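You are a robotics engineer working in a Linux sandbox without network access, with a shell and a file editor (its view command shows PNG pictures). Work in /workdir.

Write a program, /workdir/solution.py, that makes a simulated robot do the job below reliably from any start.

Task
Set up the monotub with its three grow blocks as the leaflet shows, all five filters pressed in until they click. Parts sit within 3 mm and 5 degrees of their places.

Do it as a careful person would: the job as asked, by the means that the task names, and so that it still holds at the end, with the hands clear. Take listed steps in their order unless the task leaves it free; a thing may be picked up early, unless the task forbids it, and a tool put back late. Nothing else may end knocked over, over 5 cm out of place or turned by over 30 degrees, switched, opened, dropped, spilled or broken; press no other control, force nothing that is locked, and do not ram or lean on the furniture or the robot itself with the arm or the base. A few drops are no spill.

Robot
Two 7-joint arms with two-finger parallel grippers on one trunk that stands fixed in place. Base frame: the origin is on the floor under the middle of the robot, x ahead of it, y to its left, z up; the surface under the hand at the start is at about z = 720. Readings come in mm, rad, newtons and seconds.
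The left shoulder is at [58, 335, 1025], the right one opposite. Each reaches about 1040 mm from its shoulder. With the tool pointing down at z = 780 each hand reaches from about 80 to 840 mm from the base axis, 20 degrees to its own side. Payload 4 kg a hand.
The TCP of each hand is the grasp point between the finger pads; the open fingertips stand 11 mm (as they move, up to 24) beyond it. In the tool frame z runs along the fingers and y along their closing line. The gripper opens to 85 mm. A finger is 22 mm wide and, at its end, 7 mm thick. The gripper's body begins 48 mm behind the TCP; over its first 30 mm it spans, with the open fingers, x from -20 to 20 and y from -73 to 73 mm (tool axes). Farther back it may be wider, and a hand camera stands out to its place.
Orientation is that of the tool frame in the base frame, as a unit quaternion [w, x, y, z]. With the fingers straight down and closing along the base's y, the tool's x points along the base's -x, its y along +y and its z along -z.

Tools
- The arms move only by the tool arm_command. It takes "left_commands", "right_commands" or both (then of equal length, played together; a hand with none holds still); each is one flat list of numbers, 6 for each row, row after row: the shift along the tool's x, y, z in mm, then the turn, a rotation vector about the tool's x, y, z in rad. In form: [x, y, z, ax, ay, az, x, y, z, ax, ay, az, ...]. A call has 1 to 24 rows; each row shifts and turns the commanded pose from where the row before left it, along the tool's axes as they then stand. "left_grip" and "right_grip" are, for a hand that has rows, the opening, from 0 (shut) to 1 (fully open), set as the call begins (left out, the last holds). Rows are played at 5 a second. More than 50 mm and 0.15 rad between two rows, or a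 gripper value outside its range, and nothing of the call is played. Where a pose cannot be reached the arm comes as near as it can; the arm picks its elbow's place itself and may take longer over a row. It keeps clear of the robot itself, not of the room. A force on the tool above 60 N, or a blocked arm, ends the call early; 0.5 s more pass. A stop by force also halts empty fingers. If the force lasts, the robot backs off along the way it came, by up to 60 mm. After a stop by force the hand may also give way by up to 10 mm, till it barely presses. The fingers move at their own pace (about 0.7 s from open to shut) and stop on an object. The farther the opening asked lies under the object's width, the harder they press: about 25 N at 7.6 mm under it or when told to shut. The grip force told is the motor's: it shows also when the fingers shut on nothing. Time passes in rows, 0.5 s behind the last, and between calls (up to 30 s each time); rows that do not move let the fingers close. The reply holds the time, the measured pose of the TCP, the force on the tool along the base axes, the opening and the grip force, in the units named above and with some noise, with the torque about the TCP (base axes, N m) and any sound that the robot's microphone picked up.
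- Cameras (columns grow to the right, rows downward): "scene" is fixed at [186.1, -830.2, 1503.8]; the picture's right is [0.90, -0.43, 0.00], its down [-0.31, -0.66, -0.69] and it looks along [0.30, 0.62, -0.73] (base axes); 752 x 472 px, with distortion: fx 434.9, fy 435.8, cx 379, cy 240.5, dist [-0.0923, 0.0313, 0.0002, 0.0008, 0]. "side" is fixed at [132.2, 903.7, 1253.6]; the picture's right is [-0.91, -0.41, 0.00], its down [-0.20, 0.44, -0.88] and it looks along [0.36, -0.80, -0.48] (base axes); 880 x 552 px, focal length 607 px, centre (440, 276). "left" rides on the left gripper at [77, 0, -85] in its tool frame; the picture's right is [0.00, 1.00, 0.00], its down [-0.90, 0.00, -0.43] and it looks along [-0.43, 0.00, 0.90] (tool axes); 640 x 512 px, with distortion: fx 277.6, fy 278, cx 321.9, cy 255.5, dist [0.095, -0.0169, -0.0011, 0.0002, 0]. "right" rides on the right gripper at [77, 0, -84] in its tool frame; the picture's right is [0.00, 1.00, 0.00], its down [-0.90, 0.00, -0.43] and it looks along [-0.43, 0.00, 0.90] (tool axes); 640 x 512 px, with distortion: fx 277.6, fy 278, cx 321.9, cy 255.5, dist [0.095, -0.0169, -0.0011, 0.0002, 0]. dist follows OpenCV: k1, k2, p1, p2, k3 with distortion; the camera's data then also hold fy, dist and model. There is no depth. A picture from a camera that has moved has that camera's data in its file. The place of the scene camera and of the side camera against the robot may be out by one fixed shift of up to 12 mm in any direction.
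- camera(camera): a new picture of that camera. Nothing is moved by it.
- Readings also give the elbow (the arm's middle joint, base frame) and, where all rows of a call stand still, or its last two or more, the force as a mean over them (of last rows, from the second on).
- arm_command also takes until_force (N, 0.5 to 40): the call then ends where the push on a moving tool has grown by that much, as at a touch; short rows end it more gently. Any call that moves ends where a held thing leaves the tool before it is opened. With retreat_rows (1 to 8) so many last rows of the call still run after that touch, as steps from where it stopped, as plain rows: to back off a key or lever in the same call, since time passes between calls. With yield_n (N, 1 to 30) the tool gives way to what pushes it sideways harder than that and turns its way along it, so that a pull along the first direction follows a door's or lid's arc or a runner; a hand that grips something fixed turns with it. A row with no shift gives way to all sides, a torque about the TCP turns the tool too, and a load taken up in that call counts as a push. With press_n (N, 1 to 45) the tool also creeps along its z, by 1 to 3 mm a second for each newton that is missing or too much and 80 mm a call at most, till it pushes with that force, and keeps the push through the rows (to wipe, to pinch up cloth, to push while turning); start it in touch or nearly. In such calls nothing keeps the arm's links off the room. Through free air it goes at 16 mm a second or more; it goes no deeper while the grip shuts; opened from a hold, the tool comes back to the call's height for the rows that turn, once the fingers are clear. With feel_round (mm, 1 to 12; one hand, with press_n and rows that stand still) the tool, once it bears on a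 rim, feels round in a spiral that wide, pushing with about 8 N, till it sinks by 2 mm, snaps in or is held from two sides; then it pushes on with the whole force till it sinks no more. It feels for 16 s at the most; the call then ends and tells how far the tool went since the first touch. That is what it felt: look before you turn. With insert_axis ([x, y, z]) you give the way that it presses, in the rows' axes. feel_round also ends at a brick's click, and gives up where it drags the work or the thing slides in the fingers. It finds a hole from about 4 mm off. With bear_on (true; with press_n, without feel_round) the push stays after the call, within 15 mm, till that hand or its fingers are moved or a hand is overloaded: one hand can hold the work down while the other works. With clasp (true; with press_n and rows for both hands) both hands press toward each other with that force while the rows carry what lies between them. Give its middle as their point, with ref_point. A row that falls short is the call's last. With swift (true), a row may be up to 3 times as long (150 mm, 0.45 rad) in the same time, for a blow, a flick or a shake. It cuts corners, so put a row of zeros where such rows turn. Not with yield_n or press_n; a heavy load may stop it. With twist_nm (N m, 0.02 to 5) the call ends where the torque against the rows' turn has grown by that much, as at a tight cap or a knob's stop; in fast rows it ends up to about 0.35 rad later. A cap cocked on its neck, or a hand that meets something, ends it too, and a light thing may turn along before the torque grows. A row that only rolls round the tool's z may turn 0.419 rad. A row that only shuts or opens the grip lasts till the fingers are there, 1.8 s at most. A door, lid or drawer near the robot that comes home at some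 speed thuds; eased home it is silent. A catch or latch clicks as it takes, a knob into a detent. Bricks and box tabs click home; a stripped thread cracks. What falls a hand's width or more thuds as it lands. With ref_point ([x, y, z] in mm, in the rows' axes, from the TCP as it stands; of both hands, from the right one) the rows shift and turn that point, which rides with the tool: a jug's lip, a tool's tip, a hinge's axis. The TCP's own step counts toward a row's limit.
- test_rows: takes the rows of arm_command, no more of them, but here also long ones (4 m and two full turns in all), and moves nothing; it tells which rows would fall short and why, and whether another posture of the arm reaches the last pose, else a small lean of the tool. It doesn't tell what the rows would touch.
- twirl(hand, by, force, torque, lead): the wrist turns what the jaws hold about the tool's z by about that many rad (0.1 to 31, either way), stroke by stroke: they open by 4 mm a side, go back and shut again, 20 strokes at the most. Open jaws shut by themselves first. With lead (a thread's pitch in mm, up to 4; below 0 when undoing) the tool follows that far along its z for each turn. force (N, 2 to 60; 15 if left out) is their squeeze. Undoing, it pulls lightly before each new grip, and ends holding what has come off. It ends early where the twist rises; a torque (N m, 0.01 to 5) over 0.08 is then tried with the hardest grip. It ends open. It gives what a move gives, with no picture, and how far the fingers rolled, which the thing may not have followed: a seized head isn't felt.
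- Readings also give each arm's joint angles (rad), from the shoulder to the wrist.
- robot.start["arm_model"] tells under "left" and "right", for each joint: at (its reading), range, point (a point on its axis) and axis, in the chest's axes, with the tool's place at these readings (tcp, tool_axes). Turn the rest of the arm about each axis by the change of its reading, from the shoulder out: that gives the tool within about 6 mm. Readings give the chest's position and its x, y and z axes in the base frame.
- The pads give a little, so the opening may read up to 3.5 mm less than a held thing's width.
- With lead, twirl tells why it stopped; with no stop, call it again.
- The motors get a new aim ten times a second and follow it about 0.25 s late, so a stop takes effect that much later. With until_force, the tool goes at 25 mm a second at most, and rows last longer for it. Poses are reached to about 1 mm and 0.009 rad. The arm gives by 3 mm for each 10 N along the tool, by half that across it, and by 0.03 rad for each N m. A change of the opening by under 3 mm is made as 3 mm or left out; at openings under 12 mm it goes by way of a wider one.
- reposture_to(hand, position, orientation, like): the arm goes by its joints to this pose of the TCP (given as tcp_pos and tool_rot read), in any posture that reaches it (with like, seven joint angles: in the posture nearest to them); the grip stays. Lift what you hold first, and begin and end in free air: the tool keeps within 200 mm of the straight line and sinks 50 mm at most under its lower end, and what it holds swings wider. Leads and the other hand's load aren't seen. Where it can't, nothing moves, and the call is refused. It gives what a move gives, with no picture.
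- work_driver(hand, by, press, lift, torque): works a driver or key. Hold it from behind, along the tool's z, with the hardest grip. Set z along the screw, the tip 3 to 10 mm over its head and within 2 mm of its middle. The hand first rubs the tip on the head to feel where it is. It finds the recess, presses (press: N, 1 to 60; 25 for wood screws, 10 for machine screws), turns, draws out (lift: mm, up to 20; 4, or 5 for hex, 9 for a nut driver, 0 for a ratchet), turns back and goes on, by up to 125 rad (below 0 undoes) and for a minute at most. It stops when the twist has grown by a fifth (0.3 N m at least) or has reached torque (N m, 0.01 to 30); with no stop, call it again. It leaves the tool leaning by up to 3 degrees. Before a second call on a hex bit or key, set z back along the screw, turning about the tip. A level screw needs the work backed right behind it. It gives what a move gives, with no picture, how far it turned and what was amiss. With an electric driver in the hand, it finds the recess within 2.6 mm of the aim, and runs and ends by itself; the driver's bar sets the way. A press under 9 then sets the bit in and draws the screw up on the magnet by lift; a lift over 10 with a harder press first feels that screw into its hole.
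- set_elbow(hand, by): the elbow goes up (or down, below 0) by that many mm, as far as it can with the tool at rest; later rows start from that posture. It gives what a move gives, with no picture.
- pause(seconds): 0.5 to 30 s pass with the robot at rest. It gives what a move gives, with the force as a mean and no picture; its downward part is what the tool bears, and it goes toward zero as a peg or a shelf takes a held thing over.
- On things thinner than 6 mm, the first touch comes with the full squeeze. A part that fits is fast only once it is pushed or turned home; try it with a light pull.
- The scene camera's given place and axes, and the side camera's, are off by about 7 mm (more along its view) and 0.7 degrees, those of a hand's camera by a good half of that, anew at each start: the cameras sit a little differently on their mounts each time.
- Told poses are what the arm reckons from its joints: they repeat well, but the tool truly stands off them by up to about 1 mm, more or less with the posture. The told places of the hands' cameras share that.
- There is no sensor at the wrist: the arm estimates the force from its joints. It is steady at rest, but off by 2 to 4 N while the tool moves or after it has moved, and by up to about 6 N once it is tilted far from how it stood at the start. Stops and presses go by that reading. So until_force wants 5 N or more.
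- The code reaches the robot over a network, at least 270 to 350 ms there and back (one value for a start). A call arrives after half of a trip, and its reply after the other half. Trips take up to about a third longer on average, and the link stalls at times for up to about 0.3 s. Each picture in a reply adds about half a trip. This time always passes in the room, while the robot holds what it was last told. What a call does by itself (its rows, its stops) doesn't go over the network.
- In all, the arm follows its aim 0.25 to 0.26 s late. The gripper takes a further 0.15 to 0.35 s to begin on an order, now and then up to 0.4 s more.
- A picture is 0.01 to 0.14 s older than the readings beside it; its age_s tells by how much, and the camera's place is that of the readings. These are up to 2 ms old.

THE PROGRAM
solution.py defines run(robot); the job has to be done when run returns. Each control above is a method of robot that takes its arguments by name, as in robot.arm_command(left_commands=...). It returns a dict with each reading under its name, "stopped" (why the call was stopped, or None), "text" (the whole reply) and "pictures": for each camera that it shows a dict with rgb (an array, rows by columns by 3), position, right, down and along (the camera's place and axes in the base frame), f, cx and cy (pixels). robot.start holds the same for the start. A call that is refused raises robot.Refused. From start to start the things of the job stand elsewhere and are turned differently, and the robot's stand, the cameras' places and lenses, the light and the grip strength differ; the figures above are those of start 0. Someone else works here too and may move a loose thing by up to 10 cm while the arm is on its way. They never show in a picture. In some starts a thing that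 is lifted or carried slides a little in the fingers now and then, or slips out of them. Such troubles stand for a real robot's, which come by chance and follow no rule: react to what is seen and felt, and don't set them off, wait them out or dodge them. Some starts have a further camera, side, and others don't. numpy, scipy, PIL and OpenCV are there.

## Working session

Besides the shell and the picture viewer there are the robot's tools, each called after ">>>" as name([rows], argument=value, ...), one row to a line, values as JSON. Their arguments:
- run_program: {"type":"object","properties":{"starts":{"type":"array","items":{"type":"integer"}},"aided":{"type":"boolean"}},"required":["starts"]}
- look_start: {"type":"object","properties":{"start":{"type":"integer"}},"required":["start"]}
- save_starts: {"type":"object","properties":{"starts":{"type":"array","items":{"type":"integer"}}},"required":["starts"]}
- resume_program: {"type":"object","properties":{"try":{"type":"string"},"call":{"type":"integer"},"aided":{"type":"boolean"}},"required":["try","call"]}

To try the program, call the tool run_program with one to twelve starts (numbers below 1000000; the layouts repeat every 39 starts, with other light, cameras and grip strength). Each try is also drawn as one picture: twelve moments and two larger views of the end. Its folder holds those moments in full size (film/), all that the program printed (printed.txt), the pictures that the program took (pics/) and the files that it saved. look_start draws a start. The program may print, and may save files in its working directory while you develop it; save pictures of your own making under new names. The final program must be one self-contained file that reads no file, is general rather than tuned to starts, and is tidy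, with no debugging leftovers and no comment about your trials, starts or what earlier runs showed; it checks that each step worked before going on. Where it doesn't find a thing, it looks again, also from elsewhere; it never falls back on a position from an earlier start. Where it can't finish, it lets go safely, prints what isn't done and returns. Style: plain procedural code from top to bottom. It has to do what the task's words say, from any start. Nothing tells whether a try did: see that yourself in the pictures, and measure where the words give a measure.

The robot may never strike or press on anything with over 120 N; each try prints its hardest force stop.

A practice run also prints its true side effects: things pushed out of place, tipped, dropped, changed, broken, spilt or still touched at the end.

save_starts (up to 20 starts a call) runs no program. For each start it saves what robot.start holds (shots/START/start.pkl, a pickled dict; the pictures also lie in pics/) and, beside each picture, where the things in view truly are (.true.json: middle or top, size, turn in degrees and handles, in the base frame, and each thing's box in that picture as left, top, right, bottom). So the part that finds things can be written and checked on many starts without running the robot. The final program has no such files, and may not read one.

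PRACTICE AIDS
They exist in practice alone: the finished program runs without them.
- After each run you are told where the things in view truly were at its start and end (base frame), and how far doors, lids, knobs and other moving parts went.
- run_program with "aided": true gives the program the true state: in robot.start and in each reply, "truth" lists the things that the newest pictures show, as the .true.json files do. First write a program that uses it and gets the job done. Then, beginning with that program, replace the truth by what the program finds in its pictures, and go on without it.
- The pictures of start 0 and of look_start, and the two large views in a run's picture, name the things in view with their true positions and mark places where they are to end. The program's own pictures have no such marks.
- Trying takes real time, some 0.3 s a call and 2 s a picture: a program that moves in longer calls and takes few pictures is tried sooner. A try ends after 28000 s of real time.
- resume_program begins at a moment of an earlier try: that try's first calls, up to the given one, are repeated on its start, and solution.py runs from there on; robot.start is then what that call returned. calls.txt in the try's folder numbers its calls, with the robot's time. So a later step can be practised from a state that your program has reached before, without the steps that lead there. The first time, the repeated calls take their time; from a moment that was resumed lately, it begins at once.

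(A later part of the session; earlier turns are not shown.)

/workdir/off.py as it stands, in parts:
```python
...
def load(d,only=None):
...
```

>>> run_program(starts=[81,83,84,86,87,101,103,105,109,111,112], aided=true)

```text
start 81: the program ran to its end; ended at 887 s after 458 calls; force stops 0; side effects: none; picture: runs/027_start81/film.png
truly, at the start (base frame, mm): monotub middle [602.0, -98.0, 785.0], turned -161.0 degrees; drain grid middle [765.0, 297.0, 740.0], turned 107.0 degrees; grow block middle [525.0, 556.0, 750.0], turned -17.0 degrees; grow block middle [521.0, 356.0, 750.0], turned -1.0 degrees; grow block middle [390.0, 348.0, 750.0], turned 2.0 degrees; monotub lid middle [674.0, -428.0, 740.0], turned -93.0 degrees; humidity gauge middle [484.0, -408.0, 733.0], turned 69.0 degrees; mist nozzle middle [488.0, -610.0, 742.0], turned -167.0 degrees; air fan middle [436.0, -513.0, 732.0], turned -96.0 degrees; vent filter middle [573.0, 130.0, 738.0], turned -29.0 degrees; vent filter middle [412.0, 109.0, 738.0], turned -41.0 degrees; vent filter middle [473.0, -335.0, 738.0], turned -36.0 degrees; vent filter middle [518.0, -287.0, 738.0], turned -33.0 degrees; fan filter middle [381.0, -346.0, 729.0], turned 78.0 degrees
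truly, at the end (base frame, mm): monotub middle [555.0, -27.0, 785.0], turned -155.0 degrees; drain grid middle [554.0, -28.0, 744.0], turned 25.0 degrees; grow block middle [480.0, -62.0, 762.0], turned -155.0 degrees; grow block middle [555.0, -28.0, 762.0], turned -155.0 degrees; grow block middle [629.0, 7.0, 762.0], turned 25.0 degrees; monotub lid middle [556.0, -27.0, 860.0], turned 25.0 degrees; humidity gauge middle [459.0, -26.0, 859.0], turned -41.0 degrees; mist nozzle middle [497.0, -110.0, 867.0], turned -141.0 degrees; air fan middle [633.0, 8.0, 866.0], turned 25.0 degrees; vent filter middle [717.0, -1.0, 812.0], turned 115.0 degrees; vent filter middle [679.0, 80.0, 812.0], turned -65.0 degrees; vent filter middle [393.0, -54.0, 812.0], turned 115.0 degrees; vent filter middle [431.0, -135.0, 812.0], turned -64.0 degrees; fan filter middle [633.0, 8.0, 881.0], turned 28.0 degrees
The monotub is set up.
cpu 84.0 calls 458

start 83: the program ran to its end; ended at 1398 s after 631 calls; force stops 0; side effects: none; picture: runs/027_start83/film.png
truly, at the start (base frame, mm): monotub middle [546.0, -52.0, 785.0], turned 163.0 degrees; drain grid middle [614.0, 277.0, 740.0], turned -11.0 degrees; grow block middle [433.0, 553.0, 750.0], turned -91.0 degrees; grow block middle [343.0, 400.0, 750.0], turned -167.0 degrees; grow block middle [355.0, 250.0, 750.0], turned -65.0 degrees; monotub lid middle [583.0, -450.0, 740.0], turned -90.0 degrees; humidity gauge middle [442.0, -662.0, 733.0], turned -155.0 degrees; mist nozzle middle [310.0, -544.0, 742.0], turned -63.0 degrees; air fan middle [384.0, -556.0, 732.0], turned -70.0 degrees; vent filter middle [294.0, 137.0, 738.0], turned -21.0 degrees; vent filter middle [328.0, 24.0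, 738.0], turned -13.0 degrees; vent filter middle [346.0, -387.0, 738.0], turned -34.0 degrees; vent filter middle [474.0, -261.0, 738.0], turned -45.0 degrees; fan filter middle [312.0, -465.0, 729.0], turned -6.0 degrees; leaflet middle [826.0, -448.0, 853.0], turned -87.0 degrees
truly, at the end (base frame, mm): monotub middle [547.0, -52.0, 785.0], turned 164.0 degrees; drain grid middle [547.0, -53.0, 744.0], turned 163.0 degrees; grow block middle [468.0, -29.0, 762.0], turned 163.0 degrees; grow block middle [626.0, -77.0, 762.0], turned -17.0 degrees; grow block middle [547.0, -52.0, 762.0], turned 164.0 degrees; monotub lid middle [547.0, -51.0, 860.0], turned -16.0 degrees; humidity gauge middle [475.0, 14.0, 859.0], turned -97.0 degrees; mist nozzle middle [449.0, -75.0, 867.0], turned -108.0 degrees; air fan middle [629.0, -75.0, 866.0], turned -16.0 degrees; vent filter middle [408.0, 35.0, 812.0], turned -111.0 degrees; vent filter middle [711.0, -53.0, 812.0], turned -106.0 degrees; vent filter middle [383.0, -51.0, 812.0], turned -106.0 degrees; vent filter middle [686.0, -139.0, 812.0], turned -107.0 degrees; fan filter middle [629.0, -75.0, 881.0], turned 21.0 degrees
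Looking again, as the drain grid slipped out of the fingers.
Looking again, as the grow block slipped out of the fingers.
Looking again, as the vent filter is not where it was put.
Looking again, as no vent filter is found that can be brought to its place.
Looking again, as the fan slipped out of the fingers.
Looking again, as the fan filter slipped out of the fingers.
The monotub is set up.
cpu 179.2 calls 631

start 84: the program ran to its end; ended at 876 s after 445 calls; force stops 0; side effects: none; picture: runs/027_start84/film.png
truly, at the start (base frame, mm): monotub middle [550.0, 50.0, 785.0], turned -90.0 degrees; drain grid middle [789.0, 406.0, 740.0], turned 117.0 degrees; grow block middle [504.0, 639.0, 750.0], turned -158.0 degrees; grow block middle [522.0, 511.0, 750.0], turned -90.0 degrees; grow block middle [514.0, 414.0, 750.0], turned -76.0 degrees; monotub lid middle [731.0, -269.0, 740.0], turned -91.0 degrees; humidity gauge middle [747.0, -21.0, 733.0], turned -6.0 degrees; mist nozzle middle [455.0, -136.0, 742.0], turned 140.0 degrees; air fan middle [523.0, -309.0, 732.0], turned -145.0 degrees; vent filter middle [485.0, 329.0, 738.0], turned -3.0 degrees; vent filter middle [556.0, 312.0, 738.0], turned -47.0 degrees; vent filter middle [517.0, -233.0, 738.0], turned -17.0 degrees; vent filter middle [527.0, -167.0, 738.0], turned -14.0 degrees; fan filter middle [437.0, -259.0, 729.0], turned 67.0 degrees
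truly, at the end (base frame, mm): monotub middle [552.0, 49.0, 785.0], turned -90.0 degrees; drain grid middle [552.0, 50.0, 744.0], turned 90.0 degrees; grow block middle [553.0, 131.0, 762.0], turned 90.0 degrees; grow block middle [553.0, -34.0, 762.0], turned -90.0 degrees; grow block middle [553.0, 49.0, 762.0], turned -90.0 degrees; monotub lid middle [553.0, 48.0, 860.0], turned -90.0 degrees; humidity gauge middle [596.0, 137.0, 859.0], turned -50.0 degrees; mist nozzle middle [503.0, 136.0, 867.0], turned 140.0 degrees; air fan middle [552.0, -37.0, 866.0], turned -91.0 degrees; vent filter middle [507.0, 207.0, 812.0], turned 180.0 degrees; vent filter middle [597.0, 207.0, 812.0], turned 4.0 degrees; vent filter middle [508.0, -109.0, 812.0], turned 2.0 degrees; vent filter middle [598.0, -109.0, 812.0], turned 1.0 degrees; fan filter middle [552.0, -37.0, 881.0], turned -128.0 degrees
The monotub is set up.
cpu 85.2 calls 445

start 86: the program ran to its end; ended at 875 s after 440 calls; force stops 0; side effects: none; picture: runs/027_start86/film.png
truly, at the start (base frame, mm): monotub middle [594.0, 55.0, 785.0], turned -138.0 degrees; drain grid middle [716.0, 473.0, 740.0], turned -128.0 degrees; grow block middle [444.0, 627.0, 750.0], turned 48.0 degrees; grow block middle [430.0, 488.0, 750.0], turned -106.0 degrees; grow block middle [368.0, 379.0, 750.0], turned -86.0 degrees; monotub lid middle [661.0, -298.0, 740.0], turned -88.0 degrees; humidity gauge middle [374.0, -324.0, 733.0], turned -131.0 degrees; mist nozzle middle [463.0, -573.0, 742.0], turned -159.0 degrees; air fan middle [362.0, -490.0, 732.0], turned -166.0 degrees; vent filter middle [386.0, 282.0, 738.0], turned -44.0 degrees; vent filter middle [486.0, 271.0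, 738.0], turned -14.0 degrees; vent filter middle [386.0, -219.0, 738.0], turned -3.0 degrees; vent filter middle [492.0, -175.0, 738.0], turned -54.0 degrees; fan filter middle [362.0, -114.0, 729.0], turned -30.0 degrees; leaflet middle [890.0, -222.0, 853.0], turned -92.0 degrees
truly, at the end (base frame, mm): monotub middle [594.0, 59.0, 785.0], turned -138.0 degrees; drain grid middle [594.0, 59.0, 744.0], turned -138.0 degrees; grow block middle [534.0, 4.0, 762.0], turned 43.0 degrees; grow block middle [656.0, 115.0, 762.0], turned -138.0 degrees; grow block middle [595.0, 59.0, 762.0], turned -137.0 degrees; monotub lid middle [596.0, 59.0, 860.0], turned -137.0 degrees; humidity gauge middle [689.0, 88.0, 859.0], turned -178.0 degrees; mist nozzle middle [626.0, 156.0, 867.0], turned -23.0 degrees; air fan middle [534.0, 2.0, 866.0], turned 133.0 degrees; vent filter middle [680.0, 199.0, 812.0], turned -46.0 degrees; vent filter middle [741.0, 133.0, 812.0], turned 132.0 degrees; vent filter middle [447.0, -14.0, 812.0], turned 131.0 degrees; vent filter middle [508.0, -80.0, 812.0], turned -47.0 degrees; fan filter middle [534.0, 2.0, 881.0], turned 164.0 degrees
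The monotub is set up.
cpu 72.8 calls 440

start 87: the program ran to its end; ended at 949 s after 489 calls; force stops 0; side effects: none; picture: runs/027_start87/film.png
truly, at the start (base frame, mm): monotub middle [500.0, -100.0, 785.0], turned -90.0 degrees; drain grid middle [732.0, 231.0, 740.0], turned 171.0 degrees; grow block middle [557.0, 497.0, 750.0], turned -102.0 degrees; grow block middle [472.0, 376.0, 750.0], turned -99.0 degrees; grow block middle [451.0, 247.0, 750.0], turned -101.0 degrees; monotub lid middle [682.0, -449.0, 740.0], turned -89.0 degrees; humidity gauge middle [448.0, -423.0, 733.0], turned -157.0 degrees; mist nozzle middle [521.0, -299.0, 742.0], turned 148.0 degrees; air fan middle [527.0, -458.0, 732.0], turned -95.0 degrees; vent filter middle [519.0, 92.0, 738.0], turned -38.0 degrees; vent filter middle [435.0, 78.0, 738.0], turned -25.0 degrees; vent filter middle [410.0, -327.0, 738.0], turned -29.0 degrees; vent filter middle [521.0, -377.0, 738.0], turned -26.0 degrees; fan filter middle [517.0, -620.0, 729.0], turned -92.0 degrees
truly, at the end (base frame, mm): monotub middle [503.0, -102.0, 785.0], turned -91.0 degrees; drain grid middle [504.0, -101.0, 744.0], turned 89.0 degrees; grow block middle [501.0, -185.0, 762.0], turned -91.0 degrees; grow block middle [504.0, -20.0, 762.0], turned -90.0 degrees; grow block middle [503.0, -102.0, 762.0], turned -90.0 degrees; monotub lid middle [503.0, -103.0, 860.0], turned -91.0 degrees; humidity gauge middle [547.0, -15.0, 859.0], turned -99.0 degrees; mist nozzle middle [455.0, -14.0, 867.0], turned -36.0 degrees; air fan middle [501.0, -188.0, 866.0], turned 89.0 degrees; vent filter middle [549.0, 55.0, 812.0], turned 0.0 degrees; vent filter middle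 [459.0, 56.0, 812.0], turned 179.0 degrees; vent filter middle [456.0, -260.0, 812.0], turned 179.0 degrees; vent filter middle [546.0, -261.0, 812.0], turned 0.0 degrees; fan filter middle [501.0, -188.0, 881.0], turned 116.0 degrees
The monotub is set up.
cpu 93.3 calls 489

start 101: the program ran to its end; ended at 1093 s after 511 calls; force stops 0; side effects: none; picture: runs/027_start101/film.png
truly, at the start (base frame, mm): monotub middle [501.0, -86.0, 785.0], turned -171.0 degrees; drain grid middle [717.0, 244.0, 740.0], turned 42.0 degrees; grow block middle [324.0, 491.0, 750.0], turned 100.0 degrees; grow block middle [367.0, 402.0, 750.0], turned -91.0 degrees; grow block middle [351.0, 300.0, 750.0], turned -105.0 degrees; monotub lid middle [583.0, -400.0, 740.0], turned -90.0 degrees; humidity gauge middle [365.0, -412.0, 733.0], turned -56.0 degrees; mist nozzle middle [376.0, -603.0, 742.0], turned 83.0 degrees; air fan middle [413.0, -665.0, 732.0], turned 1.0 degrees; vent filter middle [397.0, 149.0, 738.0], turned -16.0 degrees; vent filter middle [326.0, 212.0, 738.0], turned -34.0 degrees; vent filter middle [363.0, -283.0, 738.0], turned -42.0 degrees; vent filter middle [381.0, -340.0, 738.0], turned -13.0 degrees; fan filter middle [365.0, -499.0, 729.0], turned -98.0 degrees; leaflet middle [814.0, -356.0, 853.0], turned -90.0 degrees
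truly, at the end (base frame, mm): monotub middle [498.0, -89.0, 785.0], turned -172.0 degrees; drain grid middle [499.0, -89.0, 744.0], turned 9.0 degrees; grow block middle [417.0, -101.0, 762.0], turned 8.0 degrees; grow block middle [580.0, -76.0, 762.0], turned -171.0 degrees; grow block middle [498.0, -90.0, 762.0], turned -172.0 degrees; monotub lid middle [498.0, -89.0, 860.0], turned 8.0 degrees; humidity gauge middle [405.0, -60.0, 859.0], turned -105.0 degrees; mist nozzle middle [419.0, -151.0, 867.0], turned 150.0 degrees; air fan middle [582.0, -77.0, 866.0], turned 98.0 degrees; vent filter middle [648.0, -21.0, 812.0], turned -81.0 degrees; vent filter middle [336.0, -67.0, 812.0], turned 99.0 degrees; vent filter middle [349.0, -156.0, 812.0], turned -81.0 degrees; vent filter middle [661.0, -110.0, 812.0], turned -82.0 degrees
Looking again, as the grow block slipped out of the fingers.
Looking again, as the mist nozzle slipped out of the fingers.
The monotub is set up.
cpu 120.0 calls 511

start 103: the program ran to its end; ended at 846 s after 434 calls; force stops 0; side effects: none; picture: runs/027_start103/film.png
truly, at the start (base frame, mm): monotub middle [576.0, -146.0, 785.0], turned 172.0 degrees; drain grid middle [806.0, 169.0, 740.0], turned -11.0 degrees; grow block middle [509.0, 487.0, 750.0], turned -110.0 degrees; grow block middle [479.0, 356.0, 750.0], turned -81.0 degrees; grow block middle [503.0, 236.0, 750.0], turned 94.0 degrees; monotub lid middle [683.0, -450.0, 740.0], turned -90.0 degrees; humidity gauge middle [525.0, -494.0, 733.0], turned 139.0 degrees; mist nozzle middle [396.0, -462.0, 742.0], turned 14.0 degrees; air fan middle [500.0, -593.0, 732.0], turned 84.0 degrees; vent filter middle [428.0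, 140.0, 738.0], turned -28.0 degrees; vent filter middle [555.0, 49.0, 738.0], turned 2.0 degrees; vent filter middle [458.0, -328.0, 738.0], turned -30.0 degrees; vent filter middle [531.0, -340.0, 738.0], turned -34.0 degrees; fan filter middle [413.0, -566.0, 729.0], turned 41.0 degrees
truly, at the end (base frame, mm): monotub middle [577.0, -147.0, 785.0], turned 173.0 degrees; drain grid middle [577.0, -146.0, 744.0], turned -7.0 degrees; grow block middle [495.0, -136.0, 762.0], turned 173.0 degrees; grow block middle [659.0, -158.0, 762.0], turned 172.0 degrees; grow block middle [576.0, -148.0, 762.0], turned -7.0 degrees; monotub lid middle [578.0, -148.0, 860.0], turned -7.0 degrees; humidity gauge middle [496.0, -96.0, 859.0], turned 103.0 degrees; mist nozzle middle [485.0, -187.0, 867.0], turned -114.0 degrees; air fan middle [662.0, -158.0, 866.0], turned 173.0 degrees; vent filter middle [426.0, -83.0, 812.0], turned 83.0 degrees; vent filter middle [740.0, -122.0, 812.0], turned -96.0 degrees; vent filter middle [415.0, -173.0, 812.0], turned -97.0 degrees; vent filter middle [729.0, -211.0, 812.0], turned -98.0 degrees; fan filter middle [662.0, -158.0, 881.0], turned 157.0 degrees
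The monotub is set up.
cpu 81.1 calls 434

start 105: the program ran to its end; ended at 1308 s after 603 calls; force stops 0; side effects: none; picture: runs/027_start105/film.png
truly, at the start (base frame, mm): monotub middle [450.0, -50.0, 785.0], turned -90.0 degrees; drain grid middle [733.0, 82.0, 740.0], turned 73.0 degrees; grow block middle [627.0, 373.0, 750.0], turned -118.0 degrees; grow block middle [467.0, 459.0, 750.0], turned 113.0 degrees; grow block middle [430.0, 308.0, 750.0], turned -52.0 degrees; monotub lid middle [637.0, -377.0, 740.0], turned -95.0 degrees; humidity gauge middle [402.0, -572.0, 733.0], turned 100.0 degrees; mist nozzle middle [343.0, -235.0, 742.0], turned 133.0 degrees; air fan middle [527.0, -607.0, 732.0], turned 36.0 degrees; vent filter middle [541.0, 183.0, 738.0], turned -31.0 degrees; vent filter middle [480.0, 147.0, 738.0], turned -40.0 degrees; vent filter middle [348.0, -297.0, 738.0], turned 0.0 degrees; vent filter middle [432.0, -230.0, 738.0], turned -46.0 degrees; fan filter middle [460.0, -439.0, 729.0], turned -137.0 degrees
truly, at the end (base frame, mm): monotub middle [451.0, -48.0, 785.0], turned -91.0 degrees; drain grid middle [450.0, -49.0, 744.0], turned 89.0 degrees; grow block middle [451.0, 34.0, 762.0], turned -90.0 degrees; grow block middle [449.0, -131.0, 762.0], turned 90.0 degrees; grow block middle [451.0, -49.0, 762.0], turned -90.0 degrees; monotub lid middle [450.0, -48.0, 860.0], turned -90.0 degrees; humidity gauge middle [493.0, 40.0, 859.0], turned -51.0 degrees; mist nozzle middle [400.0, 40.0, 867.0], turned 125.0 degrees; air fan middle [450.0, -133.0, 866.0], turned 89.0 degrees; vent filter middle [407.0, 110.0, 812.0], turned 1.0 degrees; vent filter middle [497.0,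 109.0, 812.0], turned 5.0 degrees; vent filter middle [404.0, -206.0, 812.0], turned 179.0 degrees; vent filter middle [494.0, -206.0, 812.0], turned 1.0 degrees; fan filter middle [450.0, -133.0, 881.0], turned -78.0 degrees
Looking again, as the grow block slipped out of the fingers.
Looking again, as the grow block slipped out of the fingers.
Looking again, as the grow block slipped out of the fingers.
The monotub is set up.
cpu 174.5 calls 603

start 109: the program ran to its end; ended at 1100 s after 534 calls; force stops 0; side effects: none; picture: runs/027_start109/film.png
truly, at the start (base frame, mm): monotub middle [574.0, -39.0, 785.0], turned -108.0 degrees; drain grid middle [776.0, 367.0, 740.0], turned -115.0 degrees; grow block middle [525.0, 468.0, 750.0], turned -75.0 degrees; grow block middle [509.0, 338.0, 750.0], turned -110.0 degrees; grow block middle [383.0, 234.0, 750.0], turned 5.0 degrees; monotub lid middle [691.0, -409.0, 740.0], turned -91.0 degrees; humidity gauge middle [406.0, -428.0, 733.0], turned -97.0 degrees; mist nozzle middle [541.0, -509.0, 742.0], turned -86.0 degrees; air fan middle [433.0, -526.0, 732.0], turned 77.0 degrees; vent filter middle [458.0, 223.0, 738.0], turned -40.0 degrees; vent filter middle [551.0, 183.0, 738.0], turned -2.0 degrees; vent filter middle [440.0, -254.0, 738.0], turned -17.0 degrees; vent filter middle [433.0, -307.0, 738.0], turned -45.0 degrees; fan filter middle [490.0, -410.0, 729.0], turned -104.0 degrees
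truly, at the end (base frame, mm): monotub middle [576.0, -40.0, 785.0], turned -108.0 degrees; drain grid middle [576.0, -39.0, 744.0], turned -108.0 degrees; grow block middle [602.0, 40.0, 762.0], turned -109.0 degrees; grow block middle [575.0, -40.0, 762.0], turned -108.0 degrees; grow block middle [551.0, -118.0, 762.0], turned 71.0 degrees; monotub lid middle [576.0, -40.0, 860.0], turned -109.0 degrees; humidity gauge middle [644.0, 31.0, 859.0], turned -104.0 degrees; mist nozzle middle [557.0, 59.0, 867.0], turned 177.0 degrees; air fan middle [549.0, -121.0, 866.0], turned -109.0 degrees; vent filter middle [668.0, 96.0, 812.0], turned -16.0 degrees; vent filter middle [582.0, 124.0, 812.0], turned 161.0 degrees; vent filter middle [484.0, -176.0, 812.0], turned -17.0 degrees; fan filter middle [549.0, -121.0, 881.0], turned -50.0 degrees
Looking again, as the grow block slipped out of the fingers.
The monotub is set up.
cpu 134.4 calls 534

start 111: the program ran to its end; ended at 890 s after 453 calls; force stops 0; side effects: none; picture: runs/027_start111/film.png
truly, at the start (base frame, mm): monotub middle [531.0, -81.0, 785.0], turned -62.0 degrees; drain grid middle [828.0, 247.0, 740.0], turned -83.0 degrees; grow block middle [491.0, 429.0, 750.0], turned 67.0 degrees; grow block middle [505.0, 311.0, 750.0], turned -91.0 degrees; grow block middle [509.0, 223.0, 750.0], turned -93.0 degrees; monotub lid middle [683.0, -450.0, 740.0], turned -90.0 degrees; humidity gauge middle [789.0, -153.0, 733.0], turned 174.0 degrees; mist nozzle middle [577.0, -653.0, 742.0], turned -146.0 degrees; air fan middle [426.0, -614.0, 732.0], turned -100.0 degrees; vent filter middle [392.0, 180.0, 738.0], turned -17.0 degrees; vent filter middle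 [632.0, 152.0, 738.0], turned -15.0 degrees; vent filter middle [396.0, -298.0, 738.0], turned -32.0 degrees; vent filter middle [513.0, -356.0, 738.0], turned -17.0 degrees; fan filter middle [464.0, -425.0, 729.0], turned -22.0 degrees
truly, at the end (base frame, mm): monotub middle [533.0, -83.0, 785.0], turned -62.0 degrees; drain grid middle [533.0, -83.0, 744.0], turned -62.0 degrees; grow block middle [494.0, -10.0, 762.0], turned 118.0 degrees; grow block middle [571.0, -157.0, 762.0], turned -62.0 degrees; grow block middle [533.0, -84.0, 762.0], turned -62.0 degrees; monotub lid middle [533.0, -84.0, 860.0], turned -62.0 degrees; humidity gauge middle [530.0, 14.0, 859.0], turned -88.0 degrees; mist nozzle middle [448.0, -28.0, 867.0], turned 79.0 degrees; air fan middle [573.0, -158.0, 866.0], turned -152.0 degrees; vent filter middle [499.0, 77.0, 812.0], turned 32.0 degrees; vent filter middle [419.0, 36.0, 812.0], turned 28.0 degrees; vent filter middle [566.0, -244.0, 812.0], turned -155.0 degrees; fan filter middle [573.0, -158.0, 881.0], turned -131.0 degrees
The monotub is set up.
cpu 88.0 calls 453

start 112: the program ran to its end; ended at 865 s after 440 calls; force stops 0; side effects: none; picture: runs/027_start112/film.png
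truly, at the start (base frame, mm): monotub middle [500.0, 0.0, 785.0], turned -90.0 degrees; drain grid middle [828.0, 145.0, 740.0], turned -11.0 degrees; grow block middle [527.0, 568.0, 750.0], turned -70.0 degrees; grow block middle [462.0, 404.0, 750.0], turned 95.0 degrees; grow block middle [681.0, 430.0, 750.0], turned 125.0 degrees; monotub lid middle [676.0, -360.0, 740.0], turned -90.0 degrees; humidity gauge middle [678.0, -122.0, 733.0], turned -173.0 degrees; mist nozzle middle [482.0, -338.0, 742.0], turned -109.0 degrees; air fan middle [509.0, -600.0, 732.0], turned -128.0 degrees; vent filter middle [426.0, 244.0, 738.0], turned -18.0 degrees; vent filter middle [631.0, 250.0, 738.0], turned -32.0 degrees; vent filter middle [411.0, -226.0, 738.0], turned -41.0 degrees; vent filter middle [508.0, -271.0, 738.0], turned -39.0 degrees; fan filter middle [404.0, -344.0, 729.0], turned 135.0 degrees
truly, at the end (base frame, mm): monotub middle [501.0, 0.0, 785.0], turned -90.0 degrees; drain grid middle [500.0, -1.0, 744.0], turned 90.0 degrees; grow block middle [501.0, 82.0, 762.0], turned -90.0 degrees; grow block middle [501.0, -1.0, 762.0], turned 90.0 degrees; grow block middle [501.0, -84.0, 762.0], turned 90.0 degrees; monotub lid middle [502.0, -1.0, 860.0], turned -90.0 degrees; humidity gauge middle [544.0, 86.0, 859.0], turned -175.0 degrees; mist nozzle middle [453.0, 87.0, 867.0], turned -51.0 degrees; air fan middle [502.0, -86.0, 866.0], turned 0.0 degrees; vent filter middle [456.0, 158.0, 812.0], turned 1.0 degrees; vent filter middle [546.0, 158.0, 812.0], turned 26.0 degrees; vent filter middle [457.0, -158.0, 812.0], turned 177.0 degrees; vent filter middle [547.0, -158.0, 812.0], turned 1.0 degrees; fan filter middle [502.0, -86.0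, 881.0], turned 166.0 degrees
The monotub is set up.
cpu 92.8 calls 440
```

```bash
cd /workdir; export OPENBLAS_NUM_THREADS=1; cat tmp/judge.py; python3 tmp/judge.py 'runs/027*'
```

```text
"""final errors from the last truth of each part in an aided run, and a digest of the log"""
import sys,re,glob,pickle,numpy as np
def rot(a): a=np.radians(a); return np.array([[np.cos(a),np.sin(a)],[-np.sin(a),np.cos(a)]])
def errors(T):
    def one(n): return [t for t in T if t['name']==n]
    if not one('monotub'): return 'no tub'
    tub=one('monotub')[0]; out=[]
    def loc(t,b): return rot(b['yaw'])@(np.array(t['centre'][:2])-b['centre'][:2])
    def rep(tag,t,b,spots,z,per=180):
        p=loc(t,b); e=min(np.linalg.norm(p-s) for s in np.array(spots,float)); a=abs((t['yaw']-b['yaw']+per/2)%per-per/2) if per else 0
        dz=t['centre'][2]-z
        out.append('%s%.1f'%(tag,e)+('/a%.0f'%a if a>2 else '')+('/z%+.0f'%dz if abs(dz)>1 else '')+('!!' if e>3 or a>5 or abs(dz)>2 else ''))
    for t in one('drain grid'): rep('G',t,tub,[(0,0)],744)
    for t in one('grow block'): rep('B',t,tub,[(0,0),(82.5,0),(-82.5,0)],762)
    for t in one('vent filter'): rep('V',t,tub,[(x,y) for x in(-158,158) for y in(-45,45)],812,0)
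    for lid in one('monotub lid'):
        rep('L',lid,tub,[(0,0)],860)
        for t in one('mist nozzle'): rep('N',t,lid,[(-88,-50),(88,50)],867,0)
        for t in one('humidity gauge'): rep('H',t,lid,[(-88,42),(88,-42)],859,0)
        for t in one('air fan'): rep('F',t,lid,[(85,0),(-85,0)],866,90)
        for t in one('fan filter'): rep('C',t,lid,[(85,0),(-85,0)],881,0)
    return ' '.join(out)+('' if len(out)==13 else ' (%d)'%len(out))
for d in sorted(sum([glob.glob(a) for a in sys.argv[1:]],[]),key=lambda d:int(d.split('start')[-1])):
    L=open(d+'/log.txt').read().split('\n')
    takes=sum(' take ' in l for l in L); 
    ev=[l.split()[0]+':'+' '.join(l.split()[2:])[:50] for l in L if re.search('SETBACK|felt|Traceback|Error|UNFLIP|SHORT|PULL|REFUSED',l)]
    st=[l for l in L if ' stopped ' in l and 'left the tool' not in l]
    log=pickle.load(open(d+'/log.pkl','rb')); T={}
    for nm,kw,r in log[-2:]:
        if kw.get('camera') in('scene','side'):
            for t in r.get('truth') or []: T[(t['name'],tuple(t['centre']))]=t
    print(d[5:],'takes',takes,'rises',sum(' search ' in l and int(l.split()[0])>14 for l in L),'stops',len(st),'|',errors(list(T.values())) if T else '')
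    if ev: print('     ',ev[:14])
027_start81 takes 13 rises 4 stops 0 | G1.4 B0.3 B1.0 B1.2 V0.2 V0.6 V1.0 V0.5 L1.0 N0.6 H0.5 F0.9 C0.9
027_start83 takes 17 rises 12 stops 0 | G1.0 B0.4 B2.3 B0.0 V0.5 V0.8 V0.8 V0.5 L1.0 N0.4 H1.1 F0.6 C0.6
      ['20:SETBACK the drain grid slipped out of the fingers', '77:SETBACK the grow block slipped out of the fingers', '357:SETBACK the vent filter is not where it was put', '398:SETBACK no vent filter is found that can be brough', '502:SETBACK the fan slipped out of the fingers', '557:SETBACK the fan filter slipped out of the fingers']
027_start84 takes 14 rises 1 stops 0 | G1.0 B1.1 B1.1 B1.0 V0.0 V0.0 V1.0 V1.0 L1.4 N0.0 H1.4 F1.0 C1.0
027_start86 takes 14 rises 1 stops 0 | G0.0 B1.3 B1.1 B1.0 V1.6 V1.8 V0.9 V1.3 L2.0 N0.5 H0.3 F1.0 C1.0
027_start87 takes 13 rises 3 stops 1 | G1.4 B0.8 B0.7 B0.0 V1.8 V1.9 V1.1 V0.8 L1.0 N0.5 H0.9 F0.5 C0.5
027_start101 takes 16 rises 8 stops 2 | G1.0 B0.9 B1.5 B1.0 V1.5 V0.9 V1.3 V1.6 L0.0 N1.2 H0.3 F0.2 C0.2
      ['52:SETBACK the grow block slipped out of the fingers', '382:SETBACK the mist nozzle slipped out of the fingers']
027_start103 takes 14 rises 2 stops 0 | G1.0 B1.0 B1.0 B1.4 V0.3 V0.8 V0.7 V0.7 L1.4 N0.4 H0.5 F0.5 C0.5
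027_start105 takes 18 rises 13 stops 1 | G1.4 B1.5 B0.8 B1.0 V1.9 V1.8 V1.1 V1.1 L1.0 N0.0 H1.0 F0.0 C0.0
      ['83:SETBACK the grow block slipped out of the fingers', '117:SETBACK the grow block slipped out of the fingers', '194:SETBACK the grow block slipped out of the fingers']
027_start109 takes 16 rises 6 stops 0 | G1.0 B1.6 B1.0 B0.7 V0.5 V0.2 V1.0 V0.5 L0.0 N0.6 H1.5 F0.9 C0.9
      ['54:SETBACK the grow block slipped out of the fingers']
027_start111 takes 14 rises 5 stops 0 | G0.0 B0.3 B1.4 B1.0 V0.8 V0.6 V1.5 V1.1 L1.0 N1.8 H1.4 F1.1 C1.1
027_start112 takes 13 rises 1 stops 0 | G1.4 B0.5 B1.0 B1.5 V0.0 V0.0 V1.0 V1.0 L1.4 N1.0 H1.0 F0.0 C0.0
```

```bash
cd /workdir; export OPENBLAS_NUM_THREADS=1; python3 - <<'E'
import pickle,glob
for d in sorted(glob.glob('runs/027*')):
    log=pickle.load(open(d+'/log.pkl','rb'))
    print(d, [(i,r.get('heard')) for i,(n,k,r) in enumerate(log) if r.get('heard')])
E
awk '$1>=325 && $1<=440' runs/027_start83/log.txt | cut -c1-200 | grep -v tumble | head -90
```

```text
runs/027_start101 [(200, 'snap'), (240, 'snap'), (287, 'snap'), (333, 'snap'), (495, 'snap')]
runs/027_start103 [(151, 'snap'), (192, 'snap'), (235, 'snap'), (280, 'snap'), (416, 'snap')]
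runs/027_start105 [(194, 'thud'), (319, 'snap'), (364, 'snap'), (409, 'snap'), (452, 'snap'), (589, 'snap')]
runs/027_start109 [(237, 'snap'), (287, 'snap'), (336, 'snap'), (381, 'snap'), (517, 'snap')]
runs/027_start111 [(165, 'snap'), (211, 'snap'), (257, 'snap'), (299, 'snap'), (437, 'snap')]
runs/027_start112 [(158, 'snap'), (204, 'snap'), (250, 'snap'), (294, 'snap'), (425, 'snap')]
runs/027_start81 [(167, 'snap'), (212, 'snap'), (255, 'snap'), (297, 'snap'), (440, 'snap')]
runs/027_start83 [(216, 'snap'), (256, 'snap'), (299, 'snap'), (344, 'snap'), (502, 'thud'), (557, 'thud'), (614, 'snap')]
runs/027_start84 [(157, 'snap'), (205, 'snap'), (251, 'snap'), (297, 'snap'), (429, 'snap')]
runs/027_start86 [(149, 'snap'), (194, 'snap'), (240, 'snap'), (283, 'snap'), (423, 'snap')]
runs/027_start87 [(210, 'snap'), (256, 'snap'), (301, 'snap'), (345, 'snap'), (474, 'snap')]
326 t752 locate tub (0.2 -0.4 0.0 | 0.0 -0.0 -0.0) 0.7 204
326 t752 in hand vent filter (0.5 -0.0 1.5 | -0.1 -2.7 0.1) 0.87 53
326 t752 put vent filter [-197.    8.   -0.] 14.2
328 t758 locate tub (-0.1 0.9 -0.0 | -0.0 -0.0 0.0) 0.72 252
328 t758 trim left -0.09 0.73 252
331 t765 locate tub (0.2 -0.6 -0.0 | 0.0 -0.0 -0.0) 0.72 204
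331 t765 trim right -0.09 0.72 205
331 t765 in hand vent filter (-0.1 -0.0 -0.0 | -0.1 -0.1 -0.0) 0.8 53
335 t776 entered (1.8 0.0 -0.3 | 0.5 0.1 -0.1) [-0.3  1.6 -0.9]
344 t788 pressed 9 snap [array([-14.7,   0.7,   6.1]), array([12.5, -1.8, -0.4])]
357 t810 locate tub (-1.7 4.7 -0.0 | 0.0 0.0 1.3) 0.72 168
357 t810 trim right -1.6 0.72 178
357 t810 SITS vent filter (1.9 1.0 -1.8 | -0.1 -2.0 -0.6) 0.51 47
357 t810 SETBACK the vent filter is not where it was put
371 t836 locate tub (0.3 -1.6 0.0 | 0.0 -0.0 -0.1) 0.81 1057
371 t836 locate lid (0.7 -0.0 0.0 | 0.0 0.0 0.2) 0.79 846
371 t836 locate mist nozzle (1.5 0.2 -0.0 | -0.0 0.0 -0.5) 0.68 93
371 t836 locate humidity gauge (-0.2 -0.8 0.0 | 0.0 -0.0 0.3) 0.95 94
371 t836 locate fan (-0.6 -0.2 0.0 | 0.0 -0.0 0.4) 0.87 100
371 t836 locate fan filter (-0.6 0.3 0.0 | 0.0 0.0 -0.0) 0.66 84
371 t836 search fan filter ('(312.4 -464.4 720.0 | 0.0 0.0 -0.6)', (0.65), (1.21), 84)
371 t836 sightings [(0.38, array([362., -46., 804.])), (0.3, array([386.,  40., 804.])), (0.23, array([378., -50., 838.])), (0.23, array([378.,  42., 772.])), (0.2, array([350., -52., 772.])), (0.18, 
380 t865 search vent filter None
389 t893 search vent filter None
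398 t923 search vent filter None
398 t923 SETBACK no vent filter is found that can be brought to its place
412 t951 locate tub (0.2 0.1 0.0 | 0.0 -0.0 -0.0) 0.73 829
412 t951 locate lid (-0.2 0.1 0.0 | -0.0 0.0 -0.1) 0.89 799
412 t951 locate mist nozzle (-2.8 -0.7 0.0 | 0.0 -0.0 0.4) 0.67 90
412 t951 locate humidity gauge (-0.0 -0.5 -0.0 | 0.0 0.0 -0.3) 0.93 84
412 t951 locate fan (-0.0 -0.4 0.0 | 0.0 -0.0 -0.7) 0.75 101
412 t951 locate fan filter (-0.1 -0.4 -0.0 | -0.0 0.0 0.6) 0.78 127
412 t951 sightings [(0.43, array([372., -46., 804.])), (0.38, array([398.,  40., 804.])), (0.35, array([376., -54., 838.])), (0.25, array([388., -66., 870.])), (0.24, array([348., -84., 738.])), (0.24
421 t980 search vent filter None
421 t980 EXAMINED vent filter (381.3 -51.0 794.3 | 0.7 -0.7 163.3) 0.9
423 t989 locate tub (-1.2 -0.3 0.0 | 0.0 -0.0 -0.1) 0.63 427
423 t989 trim right 1.33 0.87 432
423 t989 CONTENT drain grid (0.2 -0.6 4.0 | -0.0 -0.0 -0.4)
423 t989 CONTENT grow block (-0.2 0.4 12.0 | -0.0 0.0 -0.2)
423 t989 CONTENT grow block (82.8 -1.5 12.0 | 0.0 -0.0 -0.3)
423 t989 CONTENT grow block (-82.0 0.3 12.0 | -0.0 -0.0 -0.3)
423 t989 CHECK 0.76 0.94 66
423 t989 CHECK 0.9 0.89 66
423 t989 CHECK 0.5 0.93 66
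423 t989 take lid right [-180.   -0.   -0.] 13.9 40
425 t995 locate lid (0.2 -0.4 0.0 | -0.0 -0.0 -0.1) 0.94 352
427 t998 locate lid (-0.4 -0.1 0.0 | -0.0 0.0 0.0) 0.93 335
429 t1001 locate lid (0.2 -0.4 0.0 | -0.0 0.0 0.0) 0.85 246
430 t1004 width 14.0
432 t1006 in hand lid (-0.1 -0.0 -0.5 | 0.0 -0.0 -0.1) 0.86 268
437 t1019 locate tub (-0.2 -0.4 -0.0 | 0.0 0.0 0.1) 0.76 184
437 t1019 in hand lid (0.0 -0.0 0.0 | -0.0 -0.0 0.0) 0.87 268
437 t1019 put lid [-106.    0.   -0.] 0.0
```

```bash
cd /workdir; export OPENBLAS_NUM_THREADS=1; grep -E "vent filter|entered|pressed" runs/027_start112/log.txt | grep -v search | grep -v survey | cut -c1-170 | head -60; python3 - <<'E'
import pickle
log=pickle.load(open('runs/027_start112/log.pkl','rb'))
last=None
for i,(n,k,r) in enumerate(log):
    v=[(t['centre'],t['yaw'],t.get('size')) for t in r.get('truth') or [] if t['name']=='vent filter' and t['centre'][2]>800 and t['centre'][1]>100 and abs(t['centre'][0]-546)<10]
    if v and v!=last: print(i,v); last=v
print([t for t in log[-1][2]['truth'] if t['name']=='vent filter'][:2])
E
```

```text
128 t274 take vent filter left [86. -0.  0.] 4.9 52
130 t289 locate vent filter (0.5 -0.4 0.0 | -0.0 0.0 -0.1) 0.82 53
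132 t291 locate vent filter (-0.2 0.2 -0.0 | -0.0 -0.0 -0.0) 0.83 53
134 t295 locate vent filter (-0.3 -0.1 -0.0 | 0.0 -0.0 -0.2) 0.81 53
137 t300 in hand vent filter (-0.3 0.2 0.6 | 0.5 0.3 0.1) 0.87 53
139 t303 in hand vent filter (-0.0 0.0 -0.0 | 0.2 0.2 0.2) 0.82 53
139 t303 put vent filter [90. -1.  1.] 0.1
144 t315 in hand vent filter (0.0 0.0 -0.0 | 0.1 0.0 -0.0) 0.84 53
148 t326 entered (1.6 0.1 -0.4 | -0.1 0.0 0.1) [-0.4  3.9  0.1]
158 t338 pressed 10 snap [array([-3.8, 16.6,  2.7]), array([ -1.9, -16.3,   2.8])]
173 t363 SITS vent filter (0.1 -0.2 0.8 | -0.1 -0.4 -0.3) 0.85 42
173 t363 take vent filter right [-101.    0.   -0.] 5.7 52
176 t381 locate vent filter (-0.1 0.7 0.0 | 0.0 -0.0 -0.3) 0.93 53
178 t383 locate vent filter (0.2 -0.3 0.0 | 0.0 -0.0 0.2) 0.91 53
180 t387 locate vent filter (-0.1 0.4 0.0 | -0.0 0.0 -0.1) 0.92 53
183 t391 in hand vent filter (0.3 -0.2 -1.0 | -0.6 0.3 -0.1) 0.85 53
185 t394 in hand vent filter (-0.0 -0.1 0.0 | -0.3 -0.1 0.1) 0.87 53
185 t394 put vent filter [-90.  -0.  -1.] 1.0
190 t407 in hand vent filter (0.0 -0.0 -0.0 | -0.1 -0.0 0.1) 0.87 53
194 t418 entered (1.5 -0.2 0.3 | -0.0 -0.3 -0.1) [-1.9 -2.8  1. ]
204 t430 pressed 10 snap [array([ -3.1, -19.5,   5.5]), array([-3.5, 17.1,  4.3])]
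219 t454 SITS vent filter (-1.2 0.0 1.4 | 0.1 1.5 0.1) 0.81 39
219 t454 take vent filter left [100.   5.   0.] 4.1 52
222 t468 locate vent filter (-0.6 -0.6 -0.0 | -0.0 -0.0 -0.2) 0.79 53
224 t471 locate vent filter (0.0 0.6 -0.0 | 0.0 -0.0 -0.1) 0.84 53
226 t474 locate vent filter (-0.2 -0.3 -0.0 | 0.0 -0.0 0.1) 0.84 53
229 t479 in hand vent filter (-0.3 -0.1 0.6 | -0.2 0.4 0.1) 0.89 53
231 t482 in hand vent filter (-0.1 0.0 0.1 | -0.0 0.3 0.1) 0.87 53
231 t482 put vent filter [90.  4. -0.] 0.0
236 t495 in hand vent filter (-0.0 -0.0 0.0 | -0.0 0.0 -0.0) 0.85 53
240 t506 entered (1.6 0.4 -0.0 | 0.1 -0.1 0.0) [ 0.2  1.9 -4.2]
250 t518 pressed 10 snap [array([-2.2, 18. , -1. ]), array([ -1. , -19.8,   5.6])]
264 t542 SITS vent filter (1.0 0.0 -0.3 | -0.2 -1.9 -0.6) 0.76 42
264 t542 take vent filter right [-102.   10.    0.] 5.1 52
267 t555 locate vent filter (0.1 -0.2 -0.0 | -0.0 -0.0 -0.4) 0.93 53
269 t558 locate vent filter (-0.2 0.4 0.0 | 0.0 0.0 -0.1) 0.91 53
271 t561 locate vent filter (0.2 0.2 0.0 | 0.0 0.0 0.0) 0.9 53
274 t566 in hand vent filter (0.2 -0.0 0.0 | -0.1 0.1 0.2) 0.88 53
276 t569 in hand vent filter (0.0 0.0 0.0 | -0.0 0.0 -0.1) 0.86 53
276 t569 put vent filter [-90.  10.  -0.] 1.0
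281 t582 in hand vent filter (0.1 0.0 -0.0 | -0.1 -0.1 -0.1) 0.85 53
285 t592 entered (1.7 0.2 0.2 | -0.2 -0.0 -0.1) [ 0.2 -2.3 -0.9]
294 t604 pressed 9 snap [array([ -1.9, -18.8,   2.7]), array([-2.5, 16.3,  3. ])]
308 t626 SITS vent filter (0.2 0.0 0.3 | -0.1 -0.3 -0.2) 0.89 32
425 t843 pressed 11 snap [array([-2.9, -3. , 20.1])]
138 [([546.0, 212.0, 873.0], -128.0, [37.0, 37.0, 29.0])]
139 [([546.0, 212.0, 873.0], -129.0, [37.0, 37.0, 29.0])]
140 [([546.0, 212.0, 872.0], -125.0, [37.0, 37.0, 29.0])]
141 [([546.0, 212.0, 873.0], -125.0, [37.0, 37.0, 29.0])]
142 [([546.0, 212.0, 873.0], -124.0, [37.0, 37.0, 29.0])]
143 [([546.0, 212.0, 873.0], -123.0, [37.0, 37.0, 29.0])]
145 [([545.0, 186.0, 872.0], -65.0, [37.0, 37.0, 29.0])]
146 [([546.0, 173.0, 812.0], -101.0, [37.0, 37.0, 29.0])]
147 [([545.0, 174.0, 813.0], -59.0, [37.0, 37.0, 29.0])]
148 [([545.0, 159.0, 812.0], -96.0, [37.0, 37.0, 29.0])]
149 [([545.0, 158.0, 812.0], -94.0, [37.0, 37.0, 29.0])]
150 [([545.0, 158.0, 812.0], -83.0, [37.0, 37.0, 29.0])]
151 [([545.0, 158.0, 812.0], -89.0, [37.0, 37.0, 29.0])]
152 [([545.0, 158.0, 812.0], -83.0, [37.0, 37.0, 29.0])]
154 [([545.0, 158.0, 812.0], -82.0, [37.0, 37.0, 29.0])]
155 [([545.0, 158.0, 812.0], -81.0, [37.0, 37.0, 29.0])]
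156 [([545.0, 158.0, 812.0], -83.0, [37.0, 37.0, 29.0])]
157 [([545.0, 158.0, 812.0], -82.0, [37.0, 37.0, 29.0])]
158 [([545.0, 157.0, 812.0], -72.0, [37.0, 37.0, 29.0])]
159 [([545.0, 157.0, 812.0], -39.0, [37.0, 37.0, 29.0])]
160 [([545.0, 157.0, 812.0], -6.0, [37.0, 37.0, 29.0])]
161 [([545.0, 157.0, 812.0], 5.0, [37.0, 37.0, 29.0])]
162 [([545.0, 157.0, 812.0], 13.0, [37.0, 37.0, 29.0])]
163 [([545.0, 157.0, 812.0], 26.0, [37.0, 37.0, 29.0])]
164 [([545.0, 157.0, 812.0], 37.0, [37.0, 37.0, 29.0])]
165 [([545.0, 157.0, 812.0], 44.0, [37.0, 37.0, 29.0])]
166 [([545.0, 157.0, 812.0], 35.0, [37.0, 37.0, 29.0])]
168 [([545.0, 157.0, 812.0], 27.0, [37.0, 37.0, 29.0])]
189 [([545.0, 158.0, 812.0], 22.0, [37.0, 37.0, 29.0])]
190 [([545.0, 158.0, 812.0], 34.0, [37.0, 37.0, 29.0])]
191 [([545.0, 158.0, 812.0], 26.0, [37.0, 37.0, 29.0])]
192 [([545.0, 158.0, 812.0], 31.0, [37.0, 37.0, 29.0])]
193 [([545.0, 158.0, 812.0], 21.0, [37.0, 37.0, 29.0])]
194 [([545.0, 158.0, 812.0], 31.0, [37.0, 37.0, 29.0])]
195 [([545.0, 158.0, 812.0], 27.0, [37.0, 37.0, 29.0])]
196 [([545.0, 158.0, 812.0], 30.0, [37.0, 37.0, 29.0])]
197 [([545.0, 158.0, 812.0], 28.0, [37.0, 37.0, 29.0])]
198 [([545.0, 158.0, 812.0], 18.0, [37.0, 37.0, 29.0])]
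199 [([545.0, 158.0, 812.0], 20.0, [37.0, 37.0, 29.0])]
200 [([545.0, 158.0, 812.0], 6.0, [37.0, 37.0, 29.0])]
201 [([545.0, 158.0, 812.0], 16.0, [37.0, 37.0, 29.0])]
202 [([545.0, 158.0, 812.0], 6.0, [37.0, 37.0, 29.0])]
203 [([545.0, 158.0, 812.0], 3.0, [37.0, 37.0, 29.0])]
204 [([545.0, 158.0, 812.0], 4.0, [37.0, 37.0, 29.0])]
205 [([545.0, 158.0, 812.0], 9.0, [37.0, 37.0, 29.0])]
206 [([545.0, 158.0, 812.0], 14.0, [37.0, 37.0, 29.0])]
207 [([545.0, 158.0, 812.0], 7.0, [37.0, 37.0, 29.0])]
208 [([545.0, 158.0, 812.0], 13.0, [37.0, 37.0, 29.0])]
209 [([545.0, 158.0, 812.0], 17.0, [37.0, 37.0, 29.0])]
210 [([545.0, 158.0, 812.0], 14.0, [37.0, 37.0, 29.0])]
211 [([545.0, 158.0, 812.0], 29.0, [37.0, 37.0, 29.0])]
212 [([545.0, 158.0, 812.0], 14.0, [37.0, 37.0, 29.0])]
213 [([545.0, 158.0, 812.0], 24.0, [37.0, 37.0, 29.0])]
214 [([545.0, 158.0, 812.0], 27.0, [37.0, 37.0, 29.0])]
235 [([545.0, 157.0, 812.0], 34.0, [37.0, 37.0, 29.0])]
236 [([545.0, 157.0, 812.0], 22.0, [37.0, 37.0, 29.0])]
237 [([545.0, 157.0, 812.0], 28.0, [37.0, 37.0, 29.0])]
238 [([545.0, 157.0, 812.0], 23.0, [37.0, 37.0, 29.0])]
239 [([545.0, 157.0, 812.0], 30.0, [37.0, 37.0, 29.0])]
240 [([545.0, 157.0, 812.0], 8.0, [37.0, 37.0, 29.0])]
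241 [([545.0, 157.0, 812.0], 13.0, [37.0, 37.0, 29.0])]
242 [([545.0, 157.0, 812.0], 15.0, [37.0, 37.0, 29.0])]
243 [([545.0, 157.0, 812.0], 28.0, [37.0, 37.0, 29.0])]
244 [([545.0, 157.0, 812.0], 31.0, [37.0, 37.0, 29.0])]
245 [([545.0, 157.0, 812.0], 15.0, [37.0, 37.0, 29.0])]
246 [([545.0, 157.0, 812.0], 33.0, [37.0, 37.0, 29.0])]
248 [([545.0, 157.0, 812.0], 21.0, [37.0, 37.0, 29.0])]
249 [([545.0, 157.0, 812.0], 29.0, [37.0, 37.0, 29.0])]
250 [([545.0, 157.0, 812.0], 31.0, [37.0, 37.0, 29.0])]
251 [([545.0, 157.0, 812.0], 35.0, [37.0, 37.0, 29.0])]
252 [([545.0, 157.0, 812.0], 22.0, [37.0, 37.0, 29.0])]
253 [([545.0, 157.0, 812.0], 30.0, [37.0, 37.0, 29.0])]
254 [([545.0, 157.0, 812.0], 29.0, [37.0, 37.0, 29.0])]
255 [([545.0, 157.0, 812.0], 25.0, [37.0, 37.0, 29.0])]
256 [([545.0, 157.0, 812.0], 40.0, [37.0, 37.0, 29.0])]
257 [([545.0, 157.0, 812.0], 28.0, [37.0, 37.0, 29.0])]
258 [([545.0, 158.0, 812.0], 32.0, [37.0, 37.0, 29.0])]
259 [([545.0, 158.0, 812.0], 27.0, [37.0, 37.0, 29.0])]
280 [([545.0, 158.0, 812.0], 39.0, [37.0, 37.0, 29.0])]
281 [([545.0, 158.0, 812.0], 35.0, [37.0, 37.0, 29.0])]
282 [([545.0, 158.0, 812.0], 20.0, [37.0, 37.0, 29.0])]
283 [([545.0, 158.0, 812.0], 23.0, [37.0, 37.0, 29.0])]
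284 [([545.0, 158.0, 812.0], 34.0, [37.0, 37.0, 29.0])]
285 [([545.0, 158.0, 812.0], 22.0, [37.0, 37.0, 29.0])]
286 [([545.0, 158.0, 812.0], 17.0, [37.0, 37.0, 29.0])]
287 [([545.0, 158.0, 812.0], 22.0, [37.0, 37.0, 29.0])]
288 [([545.0, 158.0, 812.0], 15.0, [37.0, 37.0, 29.0])]
289 [([545.0, 158.0, 812.0], 26.0, [37.0, 37.0, 29.0])]
290 [([545.0, 158.0, 812.0], 25.0, [37.0, 37.0, 29.0])]
291 [([546.0, 158.0, 812.0], 16.0, [37.0, 37.0, 29.0])]
292 [([546.0, 158.0, 812.0], 21.0, [37.0, 37.0, 29.0])]
293 [([546.0, 158.0, 812.0], 25.0, [37.0, 37.0, 29.0])]
294 [([546.0, 158.0, 812.0], 14.0, [37.0, 37.0, 29.0])]
295 [([546.0, 158.0, 812.0], 17.0, [37.0, 37.0, 29.0])]
296 [([546.0, 158.0, 812.0], 24.0, [37.0, 37.0, 29.0])]
297 [([546.0, 158.0, 812.0], 22.0, [37.0, 37.0, 29.0])]
298 [([546.0, 158.0, 812.0], 19.0, [37.0, 37.0, 29.0])]
299 [([546.0, 158.0, 812.0], 10.0, [37.0, 37.0, 29.0])]
300 [([546.0, 158.0, 812.0], 28.0, [37.0, 37.0, 29.0])]
301 [([546.0, 158.0, 812.0], 36.0, [37.0, 37.0, 29.0])]
302 [([546.0, 158.0, 812.0], 14.0, [37.0, 37.0, 29.0])]
303 [([546.0, 158.0, 812.0], 27.0, [37.0, 37.0, 29.0])]
326 [([546.0, 158.0, 812.0], 25.0, [37.0, 37.0, 29.0])]
327 [([546.0, 158.0, 812.0], 27.0, [37.0, 37.0, 29.0])]
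348 [([546.0, 158.0, 812.0], 26.0, [37.0, 37.0, 29.0])]
349 [([546.0, 158.0, 812.0], 27.0, [37.0, 37.0, 29.0])]
375 [([546.0, 158.0, 812.0], 28.0, [37.0, 37.0, 29.0])]
376 [([546.0, 158.0, 812.0], 27.0, [37.0, 37.0, 29.0])]
394 [([546.0, 158.0, 812.0], 26.0, [37.0, 37.0, 29.0])]
395 [([546.0, 158.0, 812.0], 27.0, [37.0, 37.0, 29.0])]
416 [([546.0, 158.0, 812.0], 26.0, [37.0, 37.0, 29.0])]
417 [([546.0, 158.0, 812.0], 21.0, [37.0, 37.0, 29.0])]
418 [([546.0, 158.0, 812.0], 13.0, [37.0, 37.0, 29.0])]
419 [([546.0, 158.0, 812.0], 12.0, [37.0, 37.0, 29.0])]
420 [([546.0, 158.0, 812.0], 7.0, [37.0, 37.0, 29.0])]
421 [([546.0, 158.0, 812.0], 2.0, [37.0, 37.0, 29.0])]
422 [([546.0, 158.0, 812.0], 3.0, [37.0, 37.0, 29.0])]
423 [([546.0, 158.0, 812.0], 0.0, [37.0, 37.0, 29.0])]
424 [([546.0, 158.0, 812.0], -3.0, [37.0, 37.0, 29.0])]
425 [([546.0, 158.0, 812.0], -2.0, [37.0, 37.0, 29.0])]
426 [([546.0, 158.0, 812.0], 5.0, [37.0, 37.0, 29.0])]
427 [([546.0, 158.0, 812.0], 10.0, [37.0, 37.0, 29.0])]
428 [([546.0, 158.0, 812.0], 13.0, [37.0, 37.0, 29.0])]
429 [([546.0, 158.0, 812.0], 19.0, [37.0, 37.0, 29.0])]
430 [([546.0, 158.0, 812.0], 24.0, [37.0, 37.0, 29.0])]
431 [([546.0, 158.0, 812.0], 26.0, [37.0, 37.0, 29.0])]
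[{'name': 'vent filter', 'centre': [456.0, 158.0, 812.0], 'size': [37.0, 37.0, 29.0], 'yaw': 1.0, 'tilt': 90, 'foot_top_z': [793.0, 831.0]}, {'name': 'vent filter', 'centre': [546.0, 158.0, 812.0], 'size': [37.0, 37.0, 29.0], 'yaw': 26.0, 'tilt': 90, 'foot_top_z': [794.0, 830.0]}]
```

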